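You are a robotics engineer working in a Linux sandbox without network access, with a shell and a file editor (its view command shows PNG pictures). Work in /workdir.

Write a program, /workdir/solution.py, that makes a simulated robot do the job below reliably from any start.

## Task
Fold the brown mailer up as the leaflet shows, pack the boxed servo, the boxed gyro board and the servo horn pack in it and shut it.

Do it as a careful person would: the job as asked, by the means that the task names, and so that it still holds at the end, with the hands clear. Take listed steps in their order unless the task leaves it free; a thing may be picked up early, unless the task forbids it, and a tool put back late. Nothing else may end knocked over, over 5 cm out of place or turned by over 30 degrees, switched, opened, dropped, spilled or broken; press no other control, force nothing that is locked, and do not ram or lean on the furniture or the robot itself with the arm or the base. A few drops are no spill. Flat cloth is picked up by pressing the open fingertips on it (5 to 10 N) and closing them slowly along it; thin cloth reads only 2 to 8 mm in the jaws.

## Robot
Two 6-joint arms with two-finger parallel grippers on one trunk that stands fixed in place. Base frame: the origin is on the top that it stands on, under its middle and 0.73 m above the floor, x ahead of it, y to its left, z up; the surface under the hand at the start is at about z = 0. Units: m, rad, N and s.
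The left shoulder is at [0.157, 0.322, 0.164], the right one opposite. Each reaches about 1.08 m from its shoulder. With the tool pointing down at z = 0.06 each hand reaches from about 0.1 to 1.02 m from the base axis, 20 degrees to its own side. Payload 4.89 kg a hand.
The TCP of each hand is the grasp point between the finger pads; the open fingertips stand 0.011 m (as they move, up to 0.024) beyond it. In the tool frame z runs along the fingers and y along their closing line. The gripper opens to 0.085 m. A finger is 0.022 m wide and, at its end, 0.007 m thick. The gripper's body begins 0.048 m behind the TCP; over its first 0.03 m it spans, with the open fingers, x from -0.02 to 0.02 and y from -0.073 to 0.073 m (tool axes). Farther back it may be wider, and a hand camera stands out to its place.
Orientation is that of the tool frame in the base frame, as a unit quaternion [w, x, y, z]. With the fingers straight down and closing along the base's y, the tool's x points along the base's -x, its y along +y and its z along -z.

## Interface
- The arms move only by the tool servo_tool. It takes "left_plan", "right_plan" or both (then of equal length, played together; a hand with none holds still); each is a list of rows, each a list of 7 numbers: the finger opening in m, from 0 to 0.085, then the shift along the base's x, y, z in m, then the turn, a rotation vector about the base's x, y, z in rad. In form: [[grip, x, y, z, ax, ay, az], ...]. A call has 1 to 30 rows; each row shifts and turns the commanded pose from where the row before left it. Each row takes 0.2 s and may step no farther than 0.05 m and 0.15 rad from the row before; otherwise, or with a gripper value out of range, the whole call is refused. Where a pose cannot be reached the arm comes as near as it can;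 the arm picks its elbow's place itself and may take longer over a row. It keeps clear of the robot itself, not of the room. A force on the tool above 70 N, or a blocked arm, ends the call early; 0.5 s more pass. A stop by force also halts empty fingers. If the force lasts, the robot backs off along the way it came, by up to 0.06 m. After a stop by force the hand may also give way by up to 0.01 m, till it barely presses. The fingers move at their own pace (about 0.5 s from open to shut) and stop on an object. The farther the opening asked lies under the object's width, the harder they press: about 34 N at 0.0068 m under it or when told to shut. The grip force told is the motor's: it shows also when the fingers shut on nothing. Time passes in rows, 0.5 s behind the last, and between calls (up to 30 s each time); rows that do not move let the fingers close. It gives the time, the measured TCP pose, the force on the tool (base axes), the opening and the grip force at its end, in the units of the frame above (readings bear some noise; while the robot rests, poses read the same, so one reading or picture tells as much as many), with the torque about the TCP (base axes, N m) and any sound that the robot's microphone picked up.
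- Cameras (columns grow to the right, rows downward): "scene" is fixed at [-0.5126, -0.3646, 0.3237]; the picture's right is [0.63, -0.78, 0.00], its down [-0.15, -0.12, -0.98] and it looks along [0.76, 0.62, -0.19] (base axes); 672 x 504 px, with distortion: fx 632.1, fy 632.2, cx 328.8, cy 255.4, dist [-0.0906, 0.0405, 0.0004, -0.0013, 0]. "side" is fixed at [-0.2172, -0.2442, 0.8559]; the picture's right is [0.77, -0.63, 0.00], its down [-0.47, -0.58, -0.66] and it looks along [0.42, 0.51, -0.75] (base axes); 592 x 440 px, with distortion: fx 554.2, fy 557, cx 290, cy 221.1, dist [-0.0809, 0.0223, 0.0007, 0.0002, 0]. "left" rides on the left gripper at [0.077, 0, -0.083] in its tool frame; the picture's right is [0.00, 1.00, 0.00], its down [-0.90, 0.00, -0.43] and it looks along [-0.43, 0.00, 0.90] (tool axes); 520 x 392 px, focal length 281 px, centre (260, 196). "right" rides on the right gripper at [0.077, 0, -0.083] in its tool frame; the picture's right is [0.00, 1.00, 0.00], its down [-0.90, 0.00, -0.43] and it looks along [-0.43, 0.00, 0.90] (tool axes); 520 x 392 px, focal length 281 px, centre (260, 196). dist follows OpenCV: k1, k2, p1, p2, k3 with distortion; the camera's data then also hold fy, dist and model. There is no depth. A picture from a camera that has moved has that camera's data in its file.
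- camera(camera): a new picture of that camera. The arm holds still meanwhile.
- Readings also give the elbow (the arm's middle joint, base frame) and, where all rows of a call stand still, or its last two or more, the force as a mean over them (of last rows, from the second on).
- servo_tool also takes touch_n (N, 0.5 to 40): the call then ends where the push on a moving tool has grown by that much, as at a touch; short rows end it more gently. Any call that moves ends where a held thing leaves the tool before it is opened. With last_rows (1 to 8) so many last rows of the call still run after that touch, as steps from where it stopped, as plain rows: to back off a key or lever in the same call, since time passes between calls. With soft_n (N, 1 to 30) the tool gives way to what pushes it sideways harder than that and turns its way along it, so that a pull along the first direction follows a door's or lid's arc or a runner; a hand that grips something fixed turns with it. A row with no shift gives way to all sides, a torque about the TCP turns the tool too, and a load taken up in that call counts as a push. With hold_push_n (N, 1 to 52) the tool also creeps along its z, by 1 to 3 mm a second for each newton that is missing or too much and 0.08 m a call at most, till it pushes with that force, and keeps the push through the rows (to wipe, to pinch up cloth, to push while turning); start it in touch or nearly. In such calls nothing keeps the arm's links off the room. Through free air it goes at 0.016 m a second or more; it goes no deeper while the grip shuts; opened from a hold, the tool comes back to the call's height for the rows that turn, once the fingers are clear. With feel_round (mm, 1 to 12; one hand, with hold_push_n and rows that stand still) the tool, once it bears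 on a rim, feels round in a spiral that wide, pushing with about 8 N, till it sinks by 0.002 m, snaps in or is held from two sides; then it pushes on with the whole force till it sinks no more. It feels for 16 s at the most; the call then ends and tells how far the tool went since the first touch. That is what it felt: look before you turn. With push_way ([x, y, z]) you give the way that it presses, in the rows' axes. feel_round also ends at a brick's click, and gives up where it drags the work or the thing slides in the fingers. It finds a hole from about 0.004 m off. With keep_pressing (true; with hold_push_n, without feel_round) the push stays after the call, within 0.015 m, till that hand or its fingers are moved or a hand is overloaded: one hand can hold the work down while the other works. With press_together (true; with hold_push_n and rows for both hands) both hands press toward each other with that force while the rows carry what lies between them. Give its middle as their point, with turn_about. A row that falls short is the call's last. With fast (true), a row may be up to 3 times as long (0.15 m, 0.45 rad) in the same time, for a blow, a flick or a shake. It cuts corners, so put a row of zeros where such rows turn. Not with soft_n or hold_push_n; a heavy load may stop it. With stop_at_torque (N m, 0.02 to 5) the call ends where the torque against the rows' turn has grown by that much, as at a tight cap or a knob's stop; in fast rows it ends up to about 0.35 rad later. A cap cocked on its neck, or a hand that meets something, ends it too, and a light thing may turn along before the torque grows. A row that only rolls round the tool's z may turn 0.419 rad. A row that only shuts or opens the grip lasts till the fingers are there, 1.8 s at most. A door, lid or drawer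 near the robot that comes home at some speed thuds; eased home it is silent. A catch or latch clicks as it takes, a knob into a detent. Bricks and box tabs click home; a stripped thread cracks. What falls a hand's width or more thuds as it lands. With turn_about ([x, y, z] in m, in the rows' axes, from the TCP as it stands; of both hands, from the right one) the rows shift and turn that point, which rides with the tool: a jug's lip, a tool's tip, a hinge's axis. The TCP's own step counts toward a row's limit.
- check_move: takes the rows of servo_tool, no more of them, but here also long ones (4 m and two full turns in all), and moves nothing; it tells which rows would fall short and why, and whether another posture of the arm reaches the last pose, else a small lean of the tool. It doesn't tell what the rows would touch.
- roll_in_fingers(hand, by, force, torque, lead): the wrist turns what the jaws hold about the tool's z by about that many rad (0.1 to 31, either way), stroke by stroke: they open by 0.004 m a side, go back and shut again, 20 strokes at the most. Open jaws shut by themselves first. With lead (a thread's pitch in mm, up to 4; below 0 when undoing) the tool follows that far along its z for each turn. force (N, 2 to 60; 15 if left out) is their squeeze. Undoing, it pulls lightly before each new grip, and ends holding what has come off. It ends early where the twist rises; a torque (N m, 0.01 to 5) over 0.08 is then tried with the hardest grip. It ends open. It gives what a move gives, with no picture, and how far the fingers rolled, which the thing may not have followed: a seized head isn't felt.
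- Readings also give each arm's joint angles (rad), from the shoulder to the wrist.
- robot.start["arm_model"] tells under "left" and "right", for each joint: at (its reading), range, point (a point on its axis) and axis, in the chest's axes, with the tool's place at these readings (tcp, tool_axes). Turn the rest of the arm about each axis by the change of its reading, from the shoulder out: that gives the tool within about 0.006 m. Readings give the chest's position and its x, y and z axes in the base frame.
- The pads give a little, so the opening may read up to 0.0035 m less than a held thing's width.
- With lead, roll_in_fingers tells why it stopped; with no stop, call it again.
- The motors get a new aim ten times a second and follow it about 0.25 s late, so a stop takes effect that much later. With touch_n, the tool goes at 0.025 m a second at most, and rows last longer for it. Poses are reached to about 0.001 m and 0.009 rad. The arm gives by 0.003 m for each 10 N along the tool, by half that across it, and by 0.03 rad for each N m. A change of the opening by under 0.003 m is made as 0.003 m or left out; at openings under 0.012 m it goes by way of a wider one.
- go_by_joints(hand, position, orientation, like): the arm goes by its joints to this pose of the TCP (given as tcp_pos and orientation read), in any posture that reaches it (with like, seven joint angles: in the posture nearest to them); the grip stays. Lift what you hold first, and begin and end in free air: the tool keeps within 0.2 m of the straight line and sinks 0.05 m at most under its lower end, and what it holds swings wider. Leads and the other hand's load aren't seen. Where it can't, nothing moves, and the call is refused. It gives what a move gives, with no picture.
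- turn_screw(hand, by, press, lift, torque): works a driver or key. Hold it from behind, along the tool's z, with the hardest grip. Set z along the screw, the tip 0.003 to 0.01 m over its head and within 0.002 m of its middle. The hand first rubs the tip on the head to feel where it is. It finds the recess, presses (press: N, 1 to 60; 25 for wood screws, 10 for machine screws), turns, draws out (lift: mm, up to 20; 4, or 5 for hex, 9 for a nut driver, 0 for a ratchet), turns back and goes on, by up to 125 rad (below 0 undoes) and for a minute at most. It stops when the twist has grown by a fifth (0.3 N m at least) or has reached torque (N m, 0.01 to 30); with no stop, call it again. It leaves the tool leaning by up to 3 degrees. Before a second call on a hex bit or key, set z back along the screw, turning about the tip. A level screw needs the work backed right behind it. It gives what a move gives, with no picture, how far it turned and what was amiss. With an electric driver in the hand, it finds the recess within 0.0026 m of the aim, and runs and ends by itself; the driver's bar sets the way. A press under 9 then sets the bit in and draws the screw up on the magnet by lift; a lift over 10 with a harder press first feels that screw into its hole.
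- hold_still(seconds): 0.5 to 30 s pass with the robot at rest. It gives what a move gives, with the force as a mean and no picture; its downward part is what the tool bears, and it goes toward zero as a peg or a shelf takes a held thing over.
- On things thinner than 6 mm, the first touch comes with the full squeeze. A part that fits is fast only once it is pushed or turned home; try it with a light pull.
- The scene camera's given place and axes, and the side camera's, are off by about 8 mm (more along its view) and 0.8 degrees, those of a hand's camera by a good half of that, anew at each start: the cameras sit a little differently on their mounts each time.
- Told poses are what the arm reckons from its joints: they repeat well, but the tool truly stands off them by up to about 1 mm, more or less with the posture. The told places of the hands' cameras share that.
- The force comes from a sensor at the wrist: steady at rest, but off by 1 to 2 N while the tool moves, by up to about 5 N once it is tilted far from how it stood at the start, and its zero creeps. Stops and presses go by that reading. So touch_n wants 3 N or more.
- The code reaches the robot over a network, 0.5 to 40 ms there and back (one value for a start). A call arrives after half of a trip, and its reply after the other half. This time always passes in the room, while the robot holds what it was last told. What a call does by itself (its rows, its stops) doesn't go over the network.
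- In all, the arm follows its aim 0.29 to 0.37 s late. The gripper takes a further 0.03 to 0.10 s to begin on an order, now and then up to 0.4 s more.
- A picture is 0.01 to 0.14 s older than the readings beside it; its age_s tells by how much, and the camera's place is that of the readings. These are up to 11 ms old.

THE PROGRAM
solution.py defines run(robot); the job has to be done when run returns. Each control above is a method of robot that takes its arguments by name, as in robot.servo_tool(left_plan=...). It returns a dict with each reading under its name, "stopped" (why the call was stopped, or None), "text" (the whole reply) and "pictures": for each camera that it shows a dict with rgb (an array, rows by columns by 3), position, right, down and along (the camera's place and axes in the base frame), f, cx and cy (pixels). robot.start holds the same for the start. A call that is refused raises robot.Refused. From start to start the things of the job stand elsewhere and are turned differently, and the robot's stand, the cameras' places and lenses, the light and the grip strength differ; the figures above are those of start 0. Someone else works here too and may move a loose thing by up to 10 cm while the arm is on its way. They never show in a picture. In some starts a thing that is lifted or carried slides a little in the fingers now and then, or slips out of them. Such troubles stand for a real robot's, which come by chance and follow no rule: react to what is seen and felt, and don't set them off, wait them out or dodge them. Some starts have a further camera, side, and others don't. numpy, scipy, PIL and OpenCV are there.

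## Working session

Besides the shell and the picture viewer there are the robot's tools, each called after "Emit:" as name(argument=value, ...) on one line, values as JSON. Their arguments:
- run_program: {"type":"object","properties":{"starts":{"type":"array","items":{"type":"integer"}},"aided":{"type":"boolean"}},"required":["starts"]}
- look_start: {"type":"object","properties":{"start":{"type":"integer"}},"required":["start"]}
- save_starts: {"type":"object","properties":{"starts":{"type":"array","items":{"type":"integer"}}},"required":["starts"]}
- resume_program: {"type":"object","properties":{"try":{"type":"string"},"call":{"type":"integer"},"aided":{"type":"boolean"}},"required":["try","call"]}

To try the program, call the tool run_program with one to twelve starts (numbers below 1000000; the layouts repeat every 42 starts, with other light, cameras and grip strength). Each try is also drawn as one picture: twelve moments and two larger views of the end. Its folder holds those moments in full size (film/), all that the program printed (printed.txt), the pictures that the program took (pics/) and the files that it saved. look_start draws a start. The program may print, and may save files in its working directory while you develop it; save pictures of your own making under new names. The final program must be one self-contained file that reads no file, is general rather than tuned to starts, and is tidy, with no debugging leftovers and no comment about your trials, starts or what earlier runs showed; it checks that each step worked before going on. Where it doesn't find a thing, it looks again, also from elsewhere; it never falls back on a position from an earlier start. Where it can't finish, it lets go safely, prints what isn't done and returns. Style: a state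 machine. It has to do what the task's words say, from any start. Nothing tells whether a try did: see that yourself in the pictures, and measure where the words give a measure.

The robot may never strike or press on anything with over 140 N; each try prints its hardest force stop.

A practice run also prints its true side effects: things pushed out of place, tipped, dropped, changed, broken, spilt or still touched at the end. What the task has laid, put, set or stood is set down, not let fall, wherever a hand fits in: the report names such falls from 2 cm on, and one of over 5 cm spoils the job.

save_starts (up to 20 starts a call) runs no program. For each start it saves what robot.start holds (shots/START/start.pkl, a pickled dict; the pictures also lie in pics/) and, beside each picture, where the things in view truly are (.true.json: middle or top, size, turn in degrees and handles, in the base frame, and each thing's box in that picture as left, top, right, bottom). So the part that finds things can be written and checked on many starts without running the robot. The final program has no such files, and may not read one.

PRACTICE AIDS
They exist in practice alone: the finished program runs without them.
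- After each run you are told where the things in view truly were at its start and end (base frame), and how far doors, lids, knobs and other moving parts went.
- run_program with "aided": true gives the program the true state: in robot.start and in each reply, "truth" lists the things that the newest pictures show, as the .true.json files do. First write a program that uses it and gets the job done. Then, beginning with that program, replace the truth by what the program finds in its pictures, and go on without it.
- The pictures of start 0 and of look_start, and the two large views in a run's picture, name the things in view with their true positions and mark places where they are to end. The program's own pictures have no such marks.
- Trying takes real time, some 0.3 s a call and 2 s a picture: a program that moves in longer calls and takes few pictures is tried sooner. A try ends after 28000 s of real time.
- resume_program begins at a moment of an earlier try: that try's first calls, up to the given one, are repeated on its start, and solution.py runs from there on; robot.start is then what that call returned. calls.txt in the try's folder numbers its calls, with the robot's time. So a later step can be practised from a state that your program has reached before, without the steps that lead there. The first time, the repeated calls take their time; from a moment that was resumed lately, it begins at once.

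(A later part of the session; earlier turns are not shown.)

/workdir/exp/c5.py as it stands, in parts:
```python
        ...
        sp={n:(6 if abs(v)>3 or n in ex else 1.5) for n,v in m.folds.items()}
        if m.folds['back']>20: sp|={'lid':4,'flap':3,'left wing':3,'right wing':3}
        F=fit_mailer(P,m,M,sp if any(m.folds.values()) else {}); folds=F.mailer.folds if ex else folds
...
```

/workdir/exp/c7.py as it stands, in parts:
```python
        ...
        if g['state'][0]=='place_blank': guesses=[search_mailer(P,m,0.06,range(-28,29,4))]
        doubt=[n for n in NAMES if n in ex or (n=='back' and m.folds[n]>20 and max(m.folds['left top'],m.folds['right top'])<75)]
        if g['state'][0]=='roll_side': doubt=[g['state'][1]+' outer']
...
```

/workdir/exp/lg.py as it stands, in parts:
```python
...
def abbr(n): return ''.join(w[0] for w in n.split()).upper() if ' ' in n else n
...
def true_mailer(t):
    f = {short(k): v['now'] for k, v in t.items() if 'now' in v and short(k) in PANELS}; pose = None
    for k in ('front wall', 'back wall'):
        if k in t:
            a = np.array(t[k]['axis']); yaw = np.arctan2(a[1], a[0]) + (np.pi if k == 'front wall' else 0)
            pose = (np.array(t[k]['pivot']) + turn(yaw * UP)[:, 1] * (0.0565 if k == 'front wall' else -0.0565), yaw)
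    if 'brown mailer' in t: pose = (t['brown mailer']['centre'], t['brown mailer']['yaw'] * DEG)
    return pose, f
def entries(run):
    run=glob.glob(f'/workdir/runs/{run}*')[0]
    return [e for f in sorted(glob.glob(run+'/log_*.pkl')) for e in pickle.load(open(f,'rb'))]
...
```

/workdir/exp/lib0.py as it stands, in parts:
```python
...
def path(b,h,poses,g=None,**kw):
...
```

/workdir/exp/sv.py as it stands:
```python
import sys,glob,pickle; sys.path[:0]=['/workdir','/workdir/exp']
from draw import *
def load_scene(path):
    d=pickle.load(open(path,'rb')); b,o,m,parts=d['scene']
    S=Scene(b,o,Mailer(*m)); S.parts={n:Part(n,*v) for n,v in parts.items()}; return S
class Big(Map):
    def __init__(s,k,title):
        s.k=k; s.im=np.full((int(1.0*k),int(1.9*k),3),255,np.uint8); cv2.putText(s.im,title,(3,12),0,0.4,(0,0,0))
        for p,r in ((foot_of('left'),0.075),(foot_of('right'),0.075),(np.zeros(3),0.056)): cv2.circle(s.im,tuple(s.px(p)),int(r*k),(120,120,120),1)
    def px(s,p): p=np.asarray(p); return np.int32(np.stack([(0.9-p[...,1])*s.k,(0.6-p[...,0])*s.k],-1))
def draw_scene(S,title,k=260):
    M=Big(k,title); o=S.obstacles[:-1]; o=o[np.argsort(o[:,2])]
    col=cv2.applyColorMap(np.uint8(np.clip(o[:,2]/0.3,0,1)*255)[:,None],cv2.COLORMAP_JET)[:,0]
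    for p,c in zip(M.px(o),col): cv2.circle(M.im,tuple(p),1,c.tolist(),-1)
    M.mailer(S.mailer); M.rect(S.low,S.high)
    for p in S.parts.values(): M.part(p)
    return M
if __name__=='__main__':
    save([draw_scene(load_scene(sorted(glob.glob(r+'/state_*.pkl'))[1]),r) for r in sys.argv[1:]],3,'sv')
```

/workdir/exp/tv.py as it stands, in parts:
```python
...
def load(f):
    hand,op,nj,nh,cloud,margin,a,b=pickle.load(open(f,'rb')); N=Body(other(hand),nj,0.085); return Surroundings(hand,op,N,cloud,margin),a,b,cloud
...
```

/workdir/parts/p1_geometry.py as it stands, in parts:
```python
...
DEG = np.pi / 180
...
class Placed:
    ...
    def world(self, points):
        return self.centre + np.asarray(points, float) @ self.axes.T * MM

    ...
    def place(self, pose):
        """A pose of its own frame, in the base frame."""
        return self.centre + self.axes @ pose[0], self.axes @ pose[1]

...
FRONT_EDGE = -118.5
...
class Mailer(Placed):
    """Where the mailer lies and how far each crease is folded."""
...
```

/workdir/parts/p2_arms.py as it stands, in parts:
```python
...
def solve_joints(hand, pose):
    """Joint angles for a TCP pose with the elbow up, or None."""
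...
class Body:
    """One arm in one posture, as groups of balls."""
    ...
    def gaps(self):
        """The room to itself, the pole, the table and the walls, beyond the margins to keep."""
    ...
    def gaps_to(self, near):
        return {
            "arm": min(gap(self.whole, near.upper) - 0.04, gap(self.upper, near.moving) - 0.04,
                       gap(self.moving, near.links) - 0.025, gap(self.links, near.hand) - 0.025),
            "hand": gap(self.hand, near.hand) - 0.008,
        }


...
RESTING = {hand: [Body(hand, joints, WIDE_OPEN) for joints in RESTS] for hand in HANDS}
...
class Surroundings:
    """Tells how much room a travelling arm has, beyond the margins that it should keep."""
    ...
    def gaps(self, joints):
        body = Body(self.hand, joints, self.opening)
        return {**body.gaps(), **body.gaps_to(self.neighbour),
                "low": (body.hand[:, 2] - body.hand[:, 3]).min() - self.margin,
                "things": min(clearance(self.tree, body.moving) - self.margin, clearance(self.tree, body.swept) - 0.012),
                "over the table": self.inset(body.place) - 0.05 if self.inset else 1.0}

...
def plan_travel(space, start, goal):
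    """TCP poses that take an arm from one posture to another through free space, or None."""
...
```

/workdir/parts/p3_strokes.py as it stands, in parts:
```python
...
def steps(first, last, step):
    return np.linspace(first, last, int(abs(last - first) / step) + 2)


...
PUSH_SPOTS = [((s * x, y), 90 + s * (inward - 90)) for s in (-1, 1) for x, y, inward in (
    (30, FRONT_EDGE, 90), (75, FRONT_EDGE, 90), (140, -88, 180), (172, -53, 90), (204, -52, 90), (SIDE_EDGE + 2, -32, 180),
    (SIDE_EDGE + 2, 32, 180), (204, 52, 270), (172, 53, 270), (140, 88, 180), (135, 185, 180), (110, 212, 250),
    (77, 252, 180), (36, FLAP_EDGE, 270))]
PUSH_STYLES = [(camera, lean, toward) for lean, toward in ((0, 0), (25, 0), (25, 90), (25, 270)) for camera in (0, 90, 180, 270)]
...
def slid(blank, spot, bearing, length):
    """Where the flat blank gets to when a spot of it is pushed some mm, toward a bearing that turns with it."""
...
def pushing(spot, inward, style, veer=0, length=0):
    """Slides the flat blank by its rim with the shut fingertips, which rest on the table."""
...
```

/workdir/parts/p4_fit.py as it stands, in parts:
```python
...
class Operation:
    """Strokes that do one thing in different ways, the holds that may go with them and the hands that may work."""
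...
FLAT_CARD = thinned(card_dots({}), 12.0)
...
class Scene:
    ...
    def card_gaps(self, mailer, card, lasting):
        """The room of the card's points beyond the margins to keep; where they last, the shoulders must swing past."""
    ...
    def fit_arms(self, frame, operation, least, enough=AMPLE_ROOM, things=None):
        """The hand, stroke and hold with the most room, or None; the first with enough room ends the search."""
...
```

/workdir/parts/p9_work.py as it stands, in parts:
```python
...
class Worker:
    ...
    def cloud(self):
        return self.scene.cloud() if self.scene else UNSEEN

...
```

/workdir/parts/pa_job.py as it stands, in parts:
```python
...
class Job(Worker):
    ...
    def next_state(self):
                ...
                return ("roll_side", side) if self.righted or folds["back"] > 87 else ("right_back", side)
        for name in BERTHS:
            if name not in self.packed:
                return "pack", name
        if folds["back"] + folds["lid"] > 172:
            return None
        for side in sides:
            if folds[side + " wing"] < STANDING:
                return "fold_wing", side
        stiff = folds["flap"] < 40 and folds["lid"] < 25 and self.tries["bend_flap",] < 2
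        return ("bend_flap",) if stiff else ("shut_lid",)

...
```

```bash
cd /workdir; export OMP_NUM_THREADS=1; cat > /tmp/c.py <<'E'
import sys,time; sys.path[:0]=['/workdir','/workdir/exp']
from sv import *
S=load_scene('/workdir/runs/060_start45/state_0047.pkl'); T=cKDTree(S.obstacles[S.obstacles[:,2]>0.005][:,:2])
def ps(m): return f'({m.centre[0]:.3f},{m.centre[1]:.3f},{m.yaw/DEG%360:.0f})'
for blank in (S.mailer,Mailer((0.049,0.184),270*DEG),Mailer((0.02,0.19),272*DEG)):
  print(ps(blank),round(T.query(blank.world(FLAT_CARD)[:,:2])[0].min()*1000),round(S.card_gaps(blank,FLAT_CARD,FLAT_CARD)['base on the table']*1000))
  for spot,inward in PUSH_SPOTS[5:10]:
    for veer in (0,-20,20):
        places=[slid(blank,spot,inward+veer,w) for w in steps(0,120,25)[1:]]
        if inward==0: print('  ',spot,inward,veer,ps(places[-1]),[round(T.query(p.world(FLAT_CARD)[:,:2])[0].min()*1000) for p in places])
E
python3 /tmp/c.py 2>&1 | tail -50
```

```text
(0.069,0.201,273) 31 58
   (-224.0, -32) 0 0 (0.088,0.119,292) [27, 25, 24, 24, 24]
   (-224.0, -32) 0 -20 (0.069,0.145,295) [34, 35, 35, 33, 31]
   (-224.0, -32) 0 20 (0.112,0.093,269) [21, 14, 7, 4, 3]
   (-224.0, 32) 0 0 (0.080,0.080,277) [27, 26, 25, 25, 25]
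   (-224.0, 32) 0 -20 (0.065,0.122,293) [32, 35, 39, 43, 43]
   (-224.0, 32) 0 20 (0.088,0.142,254) [27, 18, 18, 13, 5]
   (-140, 88) 0 0 (0.061,0.116,256) [32, 29, 18, 7, 1]
   (-140, 88) 0 -20 (0.036,0.085,274) [32, 19, 4, 4, 1]
   (-140, 88) 0 20 (0.085,0.148,249) [26, 18, 21, 13, 13]
(0.049,0.184,270) 27 42
   (-224.0, -32) 0 0 (0.063,0.101,289) [16, 18, 18, 24, 29]
   (-224.0, -32) 0 -20 (0.045,0.128,292) [18, 19, 16, 22, 26]
   (-224.0, -32) 0 20 (0.086,0.074,266) [17, 17, 8, 13, 14]
   (-224.0, 32) 0 0 (0.053,0.063,273) [10, 5, 6, 4, 3]
   (-224.0, 32) 0 -20 (0.040,0.106,290) [14, 14, 9, 11, 12]
   (-224.0, 32) 0 20 (0.065,0.124,251) [22, 16, 11, 7, 4]
   (-140, 88) 0 0 (0.036,0.099,253) [14, 2, 4, 2, 2]
   (-140, 88) 0 -20 (0.009,0.070,271) [8, 1, 3, 1, 1]
   (-140, 88) 0 20 (0.062,0.131,246) [22, 15, 9, 8, 4]
(0.020,0.190,272) 11 10
   (-224.0, -32) 0 0 (0.037,0.108,291) [2, 2, 4, 6, 10]
   (-224.0, -32) 0 -20 (0.018,0.134,294) [2, 4, 3, 4, 8]
   (-224.0, -32) 0 20 (0.061,0.082,268) [2, 3, 0, 3, 3]
   (-224.0, 32) 0 0 (0.028,0.069,275) [6, 1, 2, 1, 1]
   (-224.0, 32) 0 -20 (0.014,0.112,292) [2, 3, 2, 3, 2]
   (-224.0, 32) 0 20 (0.038,0.131,253) [6, 1, 4, 4, 2]
   (-140, 88) 0 0 (0.010,0.105,255) [2, 2, 2, 2, 1]
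   (-140, 88) 0 -20 (-0.016,0.075,273) [1, 3, 1, 1, 0]
   (-140, 88) 0 20 (0.035,0.137,248) [9, 7, 5, 2, 1]
```

```bash
cd /workdir; export OMP_NUM_THREADS=1; cat > /tmp/c.py <<'E'
import sys,time; sys.path[:0]=['/workdir','/workdir/exp']
from sv import *
for s in (45,83,80,68,72):
    S=load_scene(sorted(glob.glob(f'/workdir/runs/060_start{s}/state_*.pkl'))[1]); o=S.obstacles; o=o[np.hypot(o[:,0],o[:,1])<0.2]
    if len(o): print(s,len(o),o.min(0),o.max(0))
E
python3 /tmp/c.py; cat parts/p6_room.py | sed -n 1,110p
```

```text
45 395 [-0.12  -0.045  0.   ] [-0.06   0.045  0.12 ]
83 431 [-0.12  -0.045  0.   ] [-0.06   0.045  0.135]
80 426 [-0.12  -0.045  0.   ] [-0.06   0.045  0.135]
68 385 [-0.135 -0.045  0.   ] [-0.06  0.03  0.12]
72 468 [-0.12  -0.045  0.   ] [-0.06   0.045  0.135]


# ---------------------------------------------------------------- the table and what stands on it

FLOOR_WARMTH = 0.14
TABLE_BACK = -0.05
GRAIN = 0.02


def table_grey(pictures):
    """The table's colour in these pictures of one camera: the least warm of the common colours before the robot."""
    shades = []
    for picture in pictures:
        spots = picture.ground(picture.pixels[::4, ::4])
        near = (np.abs(spots[..., 0] - 0.18) < 0.16) & (np.abs(spots[..., 1]) < 0.48) & (picture.clear[::4, ::4] > 0)
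        shades.append(picture.shade[::4, ::4][near])
    shades = np.vstack(shades)
    shades -= shades.mean(1, keepdims=True)
    warmth = shades[:, 0] - shades[:, 2]
    return np.median(shades[np.abs(warmth - np.percentile(warmth, 15)) < 0.12], axis=0)


def table_bounds(pictures, mailer):
    """The corners of the table top, within the arms' room: it ends where the warmer floor shows."""
    xs, ys = (np.arange(low, high, 0.005) for low, high in zip(ROOM_LOW, ROOM_HIGH))
    grid = np.dstack([*np.meshgrid(xs, ys, indexing="ij"), np.zeros((len(xs), len(ys)))])
    floor, seen = np.zeros(grid.shape[:2]), np.zeros(grid.shape[:2])
    for picture in pictures:
        pixels = picture.project(grid)
        shown = picture.shows(pixels) & (sample(cv2.dilate(Model(mailer).silhouette(picture), np.ones((9, 9))), pixels) == 0)
        floor += shown * (sample(cv2.GaussianBlur(picture.warm, (0, 0), 1), pixels) > FLOOR_WARMTH)
        seen += shown

    def ends(places, floor, seen, middle):
        gone = (seen.sum(1) > 15) & (floor.sum(1) > 0.6 * seen.sum(1))
        return max([places[0], *places[gone & (places < -middle)]]), min([places[-1], *places[gone & (places > middle)]])

    back, front = ends(xs - 0.12, floor[:, np.abs(ys) < 0.45], seen[:, np.abs(ys) < 0.45], 0.15)
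    rows = (xs > 0.05) & (xs < min(front + 0.1, 0.35))
    right, left = ends(ys, floor[rows].T, seen[rows].T, 0.45)
    return np.array([max(back + 0.12, TABLE_BACK), right]), np.array([front + 0.12, left])


def texture(picture):
    return picture.grey - cv2.GaussianBlur(picture.grey, (0, 0), 2.5)


def standing_points(first, second):
    """Points on things that stand up from the table, from two pictures taken a little apart."""
    here, there = texture(first), texture(second)
    corners = np.float32([[100, 100], [400, 100], [400, 300], [100, 300]])

    def mean(image):
        return cv2.blur(image, (11, 11))

    def likeness(height):
        warp = cv2.getPerspectiveTransform(np.float32(second.project(first.ground(corners, height))), corners)
        moved, clear = (cv2.warpPerspective(image, warp, here.shape[::-1]) for image in (there, second.clear))
        both = cv2.erode(first.clear * clear, np.ones((11, 11)))
        return both * mean(here * moved) / np.sqrt((mean(here ** 2) + GRAIN ** 2) * (mean(moved ** 2) + GRAIN ** 2))

    heights = first.eye[2] * (1 - 1 / np.arange(0.92, 2.3, 0.025))
    scores = np.array([likeness(height) for height in heights])
    best, top = scores.argmax(0), scores.max(0)
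    rival = np.where(np.abs(np.arange(len(heights))[:, None, None] - best) > 3, scores, 0).max(0)
    standing = (top > 0.7) & (top > rival + 0.15) & (heights[best] > 0.035) & (best < len(heights) - 1)
    return first.ground(first.pixels[standing], heights[best[standing], None])


def obstacle_cloud(points):
    """Thins the points out, drops strays, and carries each down to the table; low ones get a skirt."""
    cells, counts = np.unique(np.round(points / 0.015), axis=0, return_counts=True)
    cells = cells[counts >= 8] * 0.015
    if len(cells):
        tree = cKDTree(cells)
        cells = cells[np.logical_and(*(tree.query_ball_point(cells, reach, return_length=True) >= least for reach, least in ((0.04, 8), (0.1, 36))))]
    columns = [cells * [1, 1, share] for share in np.linspace(0, 1, 14)]
    skirts = [cells[cells[:, 2] < 0.05] * [1, 1, 0] + 0.022 * heading(angle) for angle in np.arange(8) * np.pi / 4]
    return thinned(np.vstack(columns + skirts + [FAR_AWAY]), 0.0075)


# ---------------------------------------------------------------- finding the parts

BEARINGS = np.array([heading(angle)[:2] for angle in np.arange(24) * np.pi / 12])
INSIDE = lifted(list(itertools.product(range(-81, 82, 3), range(-51, 52, 3))), 20.0)


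def part_colour(picture, name):
    """How strongly each pixel has this part's colour."""
    first_hue, last_hue = PARTS[name][1]
    strength, hue = cv2.cartToPolar(picture.warm, 3 * picture.green, angleInDegrees=True)
    return strength * ((hue > first_hue) & (hue < last_hue) & (picture.shade.max(2) > np.log(20)))


def lies_within(pictures, name, mailer):
    """Whether a patch of the part's colour shows on the mailer's floor."""
    spots, model, areas = mailer.world(INSIDE), Model(mailer), [0.0]
    for picture in pictures:
        pixels = picture.project(spots)
        coloured = sample(cv2.medianBlur(part_colour(picture, name), 3), pixels) > 0.25
        areas.append(9.0 * (coloured & picture.shows(pixels) & model.exposed(picture.eye, spots)).sum())
    return max(areas) > 200


def find_parts(picture, name):
    """Every patch of this part's colour that has its shape, as (misfit in metres, part)."""
    size, strength = PARTS[name][0], part_colour(picture, name)
    count, labels = cv2.connectedComponents(np.uint8(strength > 0.17))
    scale = picture.focal / picture.eye[2]
    areas = np.bincount(labels[strength > 0.45], minlength=count) / scale ** 2
```

```bash
cd /workdir; export OMP_NUM_THREADS=1; cat > /tmp/c.py <<'E'
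import sys,time; sys.path[:0]=['/workdir','/workdir/exp']
from sv import *
from lg import entries
S=load_scene('/workdir/runs/060_start83/state_0145.pkl'); d=pickle.load(open('/workdir/runs/060_start83/state_0147.pkl','rb')); print(d['rests'],d['grip'])
e=[e for e in entries('060_start83') if e['n']<=145][-1]; print(e['n'],e['joints'])
m=S.mailer
for k,style in enumerate(PUSH_STYLES):
    st=pushing((-172,53),-90,style,0,70); f=S.fit_arms(m,Operation([st],hands=('right',)),0.002)
    if f:
        goal=solve_joints('right',m.place(st.parts['come'][0][0])); sp=Surroundings('right',0.0,RESTING['left'][f.rest],S.cloud())
        t=time.process_time(); p=plan_travel(sp,e['joints']['right'],goal)
        print(style,f.rest,round(f.room*1000),np.round(goal,2),{k:round(v*1000) for k,v in sp.gaps(goal).items() if v<0.03},p and len(p),round(time.process_time()-t))
E
python3 /tmp/c.py
```

```text
{'left': 2, 'right': 0} {'left': 0.0, 'right': 0.0}
145 {'left': array([0.349, 0.18 , 1.667, 1.021, 1.567, 0.429]), 'right': array([-0.098, -0.302,  1.25 ,  0.953,  1.571,  0.003])}
(0, 0, 0) 2 3 [1.51 0.57 1.48 2.05 1.57 0.03] {'arm': -22} None 0
(90, 0, 0) 2 3 [ 1.51  0.56  1.49  2.06  1.57 -1.54] {'arm': -19} None 0
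(270, 0, 0) 2 3 [1.51 0.56 1.49 2.06 1.57 1.6 ] {'arm': -19} None 0
```

```bash
cd /workdir; export OMP_NUM_THREADS=1; sed -n '134,144p' runs/060_start68/calls.txt; cat > /tmp/c.py <<'E'
import sys,time; sys.path[:0]=['/workdir','/workdir/exp']
from sv import *
from lg import entries
S=load_scene('/workdir/runs/060_start68/state_0134.pkl'); d=pickle.load(open('/workdir/runs/060_start68/state_0142.pkl','rb')); print(d['rests'],d['grip'])
e=[e for e in entries('060_start68') if e['n']<=142][-1]; print(e['n'],e['joints'])
m=S.mailer
for veer in (0,20,-20):
 for k,style in enumerate(PUSH_STYLES):
    st=pushing((-75,FRONT_EDGE),90,style,veer,120); goal=solve_joints('left',m.place(st.parts['come'][0][0]))
    if goal is not None and abs(goal-e['joints']['left']).max()<0.03 and abs(st.parts['push'][-1][0][0][0]*1000+116)<2:
        print(style,veer)
        for p,o,_ in st.parts['push']:
            j=solve_joints('left',m.place(p)); b=Body('left',j,0)
            print(np.round(j,2),np.round(m.place(p)[0],3),{k:round(v*1000) for k,v in (b.gaps()|b.gaps_to(RESTING['right'][d['rests']['right']])).items() if v<0.04})
E
python3 /tmp/c.py; python3 exp/lg.py 060_start68 134 146 pics
```

```text
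134 365.2 s camera
135 370.3 s servo_tool
136 377.3 s servo_tool
137 378.7 s servo_tool
138 378.7 s camera
139 380.5 s servo_tool
140 382.7 s servo_tool
141 383.5 s servo_tool
142 386.5 s servo_tool
143 390.3 s servo_tool
144 394.1 s servo_tool
{'left': 0, 'right': 0} {'left': 0.0, 'right': 0.0}
138 {'left': array([ 1.126, -0.22 ,  2.443,  2.224,  1.571, -0.915]), 'right': array([-0.101, -0.298,  1.248,  0.948,  1.571, -0.007])}
(90, 0, 0) 0
[ 1.11  0.    2.53  2.54  1.57 -0.93] [0.084 0.07  0.024] {'joints': 30, 'pole': 4}
[ 1.07  0.01  2.53  2.54  1.57 -1.01] [0.097 0.071 0.024] {'joints': 30, 'pole': 14}
[ 1.04  0.01  2.53  2.54  1.57 -1.09] [0.111 0.071 0.024] {'joints': 31, 'pole': 23}
[ 1.    0.02  2.52  2.54  1.57 -1.16] [0.124 0.07  0.024] {'joints': 32, 'pole': 34}
[ 0.97  0.03  2.51  2.54  1.57 -1.23] [0.138 0.069 0.024] {'joints': 33}
[ 0.94  0.04  2.5   2.54  1.57 -1.3 ] [0.151 0.067 0.024] {'joints': 35}
[ 0.91  0.05  2.48  2.54  1.57 -1.37] [0.164 0.065 0.024] {'joints': 37}
[ 0.89  0.07  2.47  2.53  1.57 -1.44] [0.178 0.062 0.024] {'joints': 40}
[ 0.87  0.08  2.45  2.53  1.57 -1.5 ] [0.191 0.059 0.024] {}
[ 0.85  0.1   2.43  2.53  1.57 -1.56] [0.204 0.055 0.024] {}
```

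View /workdir/v/tmp.jpg

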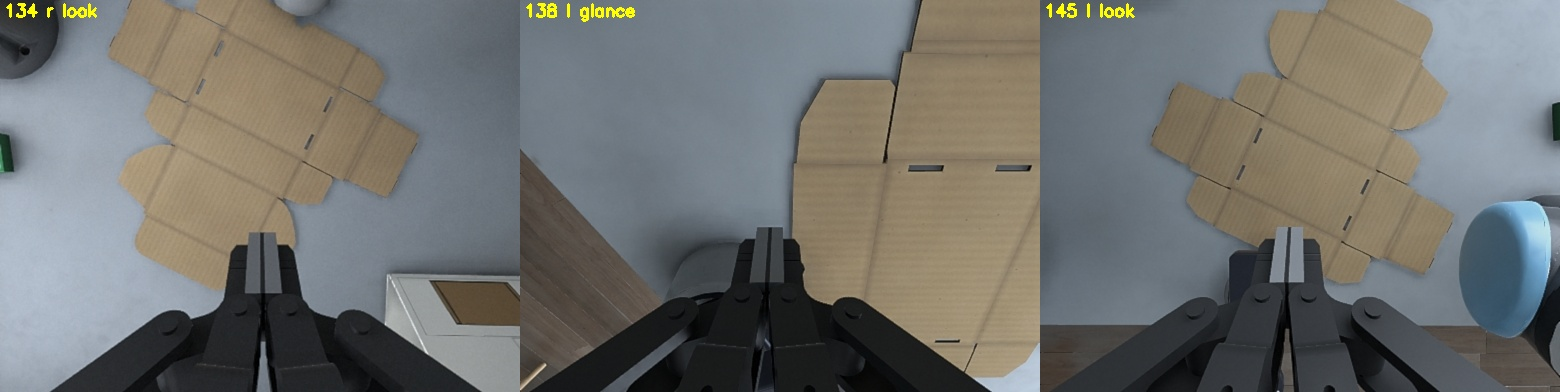

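```bash
cd /workdir; sed -n '95,285p' parts/p7_find.py
```

```text
        along = picture.project(self.rim(CARD / 2) + self.ways * MM) - middle
        length = np.linalg.norm(along, axis=1)
        normals = along[:, ::-1] * [1, -1] / np.maximum(length, 1e-6)[:, None]
        rays = self.rim(CARD / 2) - picture.eye
        facing = np.abs((rays * self.axes[RIM_OWNERS, :, 2]).sum(1)) > 0.14 * np.linalg.norm(rays, axis=1)
        usable = facing & (length > 0.4 * np.median(length)) & picture.shows(middle + 6 * normals) & picture.shows(middle - 6 * normals)
        covered, found = self.silhouette(picture), []
        for outward in (normals, -normals):
            deep = ((inner - outer) * outward).sum(1) > 0
            pixels = np.where(deep[:, None], inner, outer)
            probes = pixels[:, None] + outward[:, None] * np.array([2, 4, 7])[:, None]
            free = usable & np.all(sample(covered, probes, cv2.INTER_NEAREST) == 0, axis=1)
            found.append((np.flatnonzero(free), CARD * deep[free], pixels[free], outward[free]))
        outline = Edges(*(np.concatenate(column) for column in zip(*found)))
        bent = np.abs([self.mailer.folds[name] for name in NAMES])[RIM_CREASES] > 25
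        usable &= ((RIM_CREASES == 0) | (bent & (RIM_CREASES == RIM_OWNERS))) & self.exposed(picture.eye, self.rim(CARD / 2))
        usable[outline.numbers] = False
        return outline, Edges(np.flatnonzero(usable), np.full(usable.sum(), CARD / 2), middle[usable], normals[usable])


def profiles(image, edges, reach):
    """The image across each edge in steps of half a pixel, evened out along the edge."""
    across = edges.pixels[:, None] + edges.normals[:, None] * np.arange(-reach, reach + 0.1, 0.5)[:, None]
    along = edges.normals[:, None, ::-1] * [1, -1]
    return sum(sample(image, across + way * along) for way in (-1.5, 0, 1.5)) / 3


def outline_strength(picture, edges, reach):
    """How clearly the card's colour ends at each step across the edges; about 1 at a clear one."""
    card = profiles(picture.card, edges, reach + 2)
    return (card[:, :-8] + card[:, 2:-6] - card[:, 6:-2] - card[:, 8:]) / 1.2 * (card[:, :-8] > 0.4)


def inner_strength(picture, edges, reach):
    """How clearly a step in the shade or a dark line runs at each step across the edges; about 1 at a clear one."""
    grey = profiles(picture.grey, edges, reach + 2.5)
    step, line = grey[:, 2:-8] - grey[:, 8:-2], np.maximum(grey[:, :-10] + grey[:, 10:] - 2 * grey[:, 5:-5], 0)
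    return np.hypot(step, 0.7 * line) / 0.2


def match(strength, edges, reach):
    """The edges that were found within reach, at the pixels where they are."""
    offsets = np.arange(-reach - 1, reach + 1.1, 0.5)
    best = (strength * (1 - 0.3 * (offsets / reach) ** 2))[:, 2:-2].argmax(1) + 2
    window = best[:, None] + np.arange(-2, 3)
    near = np.take_along_axis(strength, window, 1)
    weights = np.maximum(near - 0.5 * near[:, 2:3], 1e-5)
    shifts = (weights * offsets[window]).sum(1) / weights.sum(1)
    found = edges._replace(pixels=edges.pixels + edges.normals * shifts[:, None])
    return Edges(*(column[near[:, 2] > 0.45] for column in found))


# How to find each kind of edge, and how much one point of it counts.
EDGE_KINDS = ((outline_strength, 0.08), (inner_strength, 0.02))
PLACE_SPREAD = (0.01, 0.01, 0.06)
Finding = namedtuple("Finding", "mailer agreement count mounts")


class Mounts:
    """What is known of how the hands' cameras sit: their errors, and how sure these are."""

    def __init__(self, errors=None, sureness=None):
        self.errors = np.zeros(12) if errors is None else errors
        self.sureness = np.diag(np.tile(MOUNT_SPREAD, 2) ** -2.0) if sureness is None else sureness

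    def fix(self, pictures):
        for picture in pictures:
            picture.mount(self.errors.reshape(2, 6)[HANDS.index(picture.hand)])


def edge_misses(picture, model, edges):
    """By how many pixels the model misses found edges, and how that changes with the model and the cameras' errors."""
    points = model.rim(edges.depths, edges.numbers)
    seen, pixels = (points - picture.eye) @ picture.axes, picture.project(points)
    pull = np.column_stack([edges.normals, -(edges.normals * seen[:, :2]).sum(1) / seen[:, 2]]) * picture.focal / seen[:, 2:]
    cameras = np.zeros((len(points), 2, 6))
    cameras[:, HANDS.index(picture.hand)] = np.hstack([-pull, np.cross(pull, seen)])
    slopes = np.einsum("npi,ni->np", model.slopes(points, edges.numbers), pull @ picture.axes.T)
    return ((pixels - edges.pixels) * edges.normals).sum(1), np.hstack([slopes, cameras.reshape(-1, 12)])


def fold_spread(folds, name):
    """By how many degrees a fold may be off: what lies on the table or is rolled shut hardly moves."""
    if any(is_rolled(folds, side) and name in boxed_in(side) for side in SIDES):
        return 1.5
    if abs(folds[name]) > 5:
        return 4.0
    if all(folds[member] < 10 for member in lineage(name)):
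        return 0.3
    return 4.0 if name == "flap" else 1.0


def fit_mailer(pictures, mailer, mounts, reaches=(14, 8, 4, 2.5)):
    """Moves the mailer, its folds and the cameras onto the edges in the pictures."""
    own = 3 + len(NAMES)
    spreads = np.array([*PLACE_SPREAD, *(fold_spread(mailer.folds, name) for name in NAMES)])
    firmness = block_diag(np.diag(spreads ** -2.0), mounts.sureness)
    start = np.array([*mailer.centre[:2], mailer.yaw, *(mailer.folds[name] for name in NAMES), *mounts.errors])

    def model_at(values):
        Mounts(values[own:]).fix(pictures)
        return Model(Mailer(values[:2], values[2], dict(zip(NAMES, values[3:own]))))

    values, model = start, model_at(start)
    for reach in reaches:
        sought, matches = 0, []
        for picture in pictures:
            for kind, edges in enumerate(model.edges(picture)[:1 + (reach < 5)]):
                sought += len(edges.numbers) * (kind == 0)
                if len(edges.numbers):
                    matches.append((picture, kind, match(EDGE_KINDS[kind][0](picture, edges, reach + 1), edges, reach)))
        for _ in range(3):
            sureness, pull, agreeing = firmness.copy(), firmness @ (start - values), 0
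            for picture, kind, edges in matches:
                misses, slopes = edge_misses(picture, model, edges)
                weighted = slopes.T * EDGE_KINDS[kind][1] / (1 + (misses / (0.3 * reach)) ** 2)
                sureness += weighted @ slopes
                pull -= weighted @ misses
                agreeing += (np.abs(misses) < 0.6 * reach).sum() * (kind == 0)
            values = values + np.linalg.solve(sureness, pull)
            model = model_at(values)
    learned = Mounts(values[own:], np.linalg.inv(np.linalg.inv(sureness)[own:, own:]))
    return Finding(model.mailer, agreeing / max(60, sought), sought, learned)


def support(pictures, mailer):
    """How well a shape of the mailer explains the card's colour and the edges in the pictures, in rim points."""
    model, total = Model(mailer), 0.0
    for picture in pictures:
        area = (np.linalg.norm(picture.eye - mailer.centre) / picture.focal / MM) ** 2
        total += area * cv2.mean(picture.votes * model.silhouette(picture))[0] * picture.votes.size / 150
        for (strength, _), edges in zip(EDGE_KINDS, model.edges(picture)):
            if len(edges.numbers):
                total += (np.clip(strength(picture, edges, 1).max(1), 0, 1) - 0.55).sum()
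    return total


def search_mailer(pictures, mailer, spread, turns):
    """The place within spread, and the turn among these, at which the mailer covers the most card colour."""
    body = mailer.local(mailer.cloud())[::9]
    hull = RIM_DOTS[::5]
    around = lifted(np.vstack([hull + 16 * heading(angle)[:2] for angle in np.arange(6) * np.pi / 3]), 0.0)
    around = around[cKDTree(mailer.local(mailer.cloud())[:, :2]).query(around[:, :2])[0] > 14][::2]
    shifts = lifted(np.dstack(np.meshgrid(*[np.arange(-spread, spread + 0.001, 0.01)] * 2)).reshape(-1, 2), 0.0)
    votes = [cv2.GaussianBlur(picture.votes, (0, 0), 2) for picture in pictures]
    best = (-np.inf, None)
    for angle in turns:
        trial = Mailer(mailer.centre, mailer.yaw + angle * DEG, mailer.folds)
        scores = sum(sign * sample(vote, picture.project(trial.world(points) + shifts[:, None])).mean(1)
                     for picture, vote in zip(pictures, votes) for points, sign in ((body, 1), (around, -0.5)))
        if scores.max() > best[0]:
            best = scores.max(), Mailer(trial.centre + shifts[scores.argmax()], trial.yaw, trial.folds)
    return best[1]


SPRUNG_ROLL = (43.0, 67.0)
CLEARLY_BETTER = 15.0


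def fold_choices(name):
    """The shapes that a fold may have come to; a side wall may be straight, or sprung open from a roll."""
    if name.endswith("outer"):
        shapes = [(outer, 0, 0) for outer in range(0, 91, 5)] + [(outer, *SPRUNG_ROLL) for outer in range(0, 66, 5)] + [(90, 90, 90)]
        return [dict(zip(side_panels(name.split()[0]), map(float, shape))) for shape in shapes]
    if name == "lid":
        return [{"lid": lid, "flap": flap} for lid in np.arange(-10.0, 91, 5) for flap in (0.0, 55.0, 90.0)]
    angles = np.arange(-20.0, 121, 2.5 if name == "back" else 5)
    return [] if name.endswith(("base", "top", "inner")) else [{name: angle} for angle in angles]


def measure_mailer(pictures, guesses, mounts, doubtful):
    """Finds the mailer's place and the doubtful folds; an angle far from the guessed one must fit clearly better."""
    def fitted(guess):
        finding = fit_mailer(pictures, guess, mounts)
        return support(pictures, finding.mailer), finding

    def settled():
        return Mailer(best.mailer.centre, best.mailer.yaw, guesses[0].folds | {name: best.mailer.folds[name] for name in measured})

    score, best = max(map(fitted, guesses), key=lambda pair: pair[0])
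    measured = set()
    for choices in filter(None, map(fold_choices, doubtful)):
        best.mounts.fix(pictures)
        choice = max(choices, key=lambda folds: support(pictures, settled().bent(folds)))
        if any(abs(angle - best.mailer.folds[name]) > 2.5 for name, angle in choice.items()):
            rival_score, rival = fitted(settled().bent(choice))
            if rival_score > score + CLEARLY_BETTER:
                score, best = rival_score, rival
        measured.update(choice)
    best.mounts.fix(pictures)
    return best._replace(mailer=settled())
```

```bash
cd /workdir; export OMP_NUM_THREADS=1; cat > /tmp/c.py <<'E'
import sys; sys.path[:0]=['/workdir','/workdir/exp']
from lg import *
for s in (47,53,68,72,73,75,46):
    last={}; out=[]
    for e in entries(f'060_start{s}'):
        if e['state'] and e['state'][0] in ('fold_wing','bend_flap','shut_lid'):
            f=true_mailer(e['truth'])[1]; last.setdefault(e['state'],{}).update(f)
    for st,f in last.items(): out.append(''.join(w[0] for w in ' '.join(st).replace('_',' ').split())+': '+' '.join(f'{abbr(k)}={f[k]:.0f}' for k in ('left wing','right wing','back','lid','flap','left top','right top') if k in f))
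    print(s,' | '.join(out))
E
python3 /tmp/c.py; cat exp/ed.py; cat mock.sh
```

```text
47 fwr: LW=1 back=91 lid=-0 flap=1 LT=85 RT=78 | fwl: RW=88 back=91 lid=-0 flap=1 LT=85 RT=78 | bf: LW=88 RW=88 back=89 lid=-1 flap=50 LT=85 RT=80 | sl: LW=89 RW=89 back=91 lid=92 flap=88 LT=85 RT=80
53 fwl: RW=6 back=90 lid=-0 flap=1 LT=89 RT=84 | fwr: LW=90 back=90 lid=-0 flap=1 LT=88 RT=84 | bf: LW=90 RW=88 back=89 lid=-1 flap=54 LT=88 RT=84 | sl: LW=90 RW=89 back=91 lid=91 flap=88 LT=88 RT=84
68 fwl: RW=1 back=90 lid=-1 flap=1 LT=74 RT=88 | fwr: LW=88 RW=87 back=91 lid=-1 flap=1 LT=74 RT=88 | bf: LW=88 RW=87 back=87 lid=-1 flap=54 LT=74 RT=88 | sl: LW=89 RW=89 back=91 lid=91 flap=88 LT=80 RT=88
72 fwl: RW=0 back=90 lid=-1 flap=1 LT=88 RT=86 | fwr: LW=88 back=90 lid=-1 flap=1 LT=88 RT=86 | bf: LW=88 RW=88 back=89 lid=-1 flap=54 LT=88 RT=86 | sl: LW=89 RW=89 back=91 lid=92 flap=88 LT=88 RT=86
73 fwl: RW=-0 back=90 lid=-1 flap=0 LT=87 RT=93 | fwr: LW=88 RW=88 back=91 lid=-0 flap=0 LT=87 RT=92 | bf: LW=88 RW=88 back=89 lid=-1 flap=52 LT=87 RT=92 | sl: LW=89 RW=89 back=91 lid=91 flap=88 LT=87 RT=92
75 fwl: RW=12 back=90 lid=-0 flap=1 LT=86 RT=88 | fwr: LW=89 back=90 lid=-0 flap=1 LT=86 RT=88 | bf: LW=89 RW=87 back=89 lid=-1 flap=54 LT=86 RT=88 | sl: LW=89 RW=89 back=91 lid=92 flap=88 LT=86 RT=88
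46 fwl: RW=76 back=90 lid=-1 flap=1 LT=75 RT=80 | bf: LW=87 RW=76 back=88 lid=-1 flap=52 LT=75 RT=80
def sub(f,a,b,n=1):
    f=f if '/' in f else __import__('glob').glob(f'/workdir/parts/p{f}_*.py')[0]
    s=open(f).read(); assert s.count(a)>=1,(f,a); assert n==0 or s.count(a)==n,(f,a,s.count(a)); open(f,'w').write(s.replace(a,b))
#!/bin/bash
# builds a copy without dev files and runs the mock on it in the background
cd /workdir; mkdir -p /tmp/mk; cat parts/p[1-9a-c]_*.py > /tmp/mk/solution.py
OMP_NUM_THREADS=1 nohup nice -n 15 python3 exp/mock.py "$@" > /tmp/mock_all.txt 2>&1 &
```

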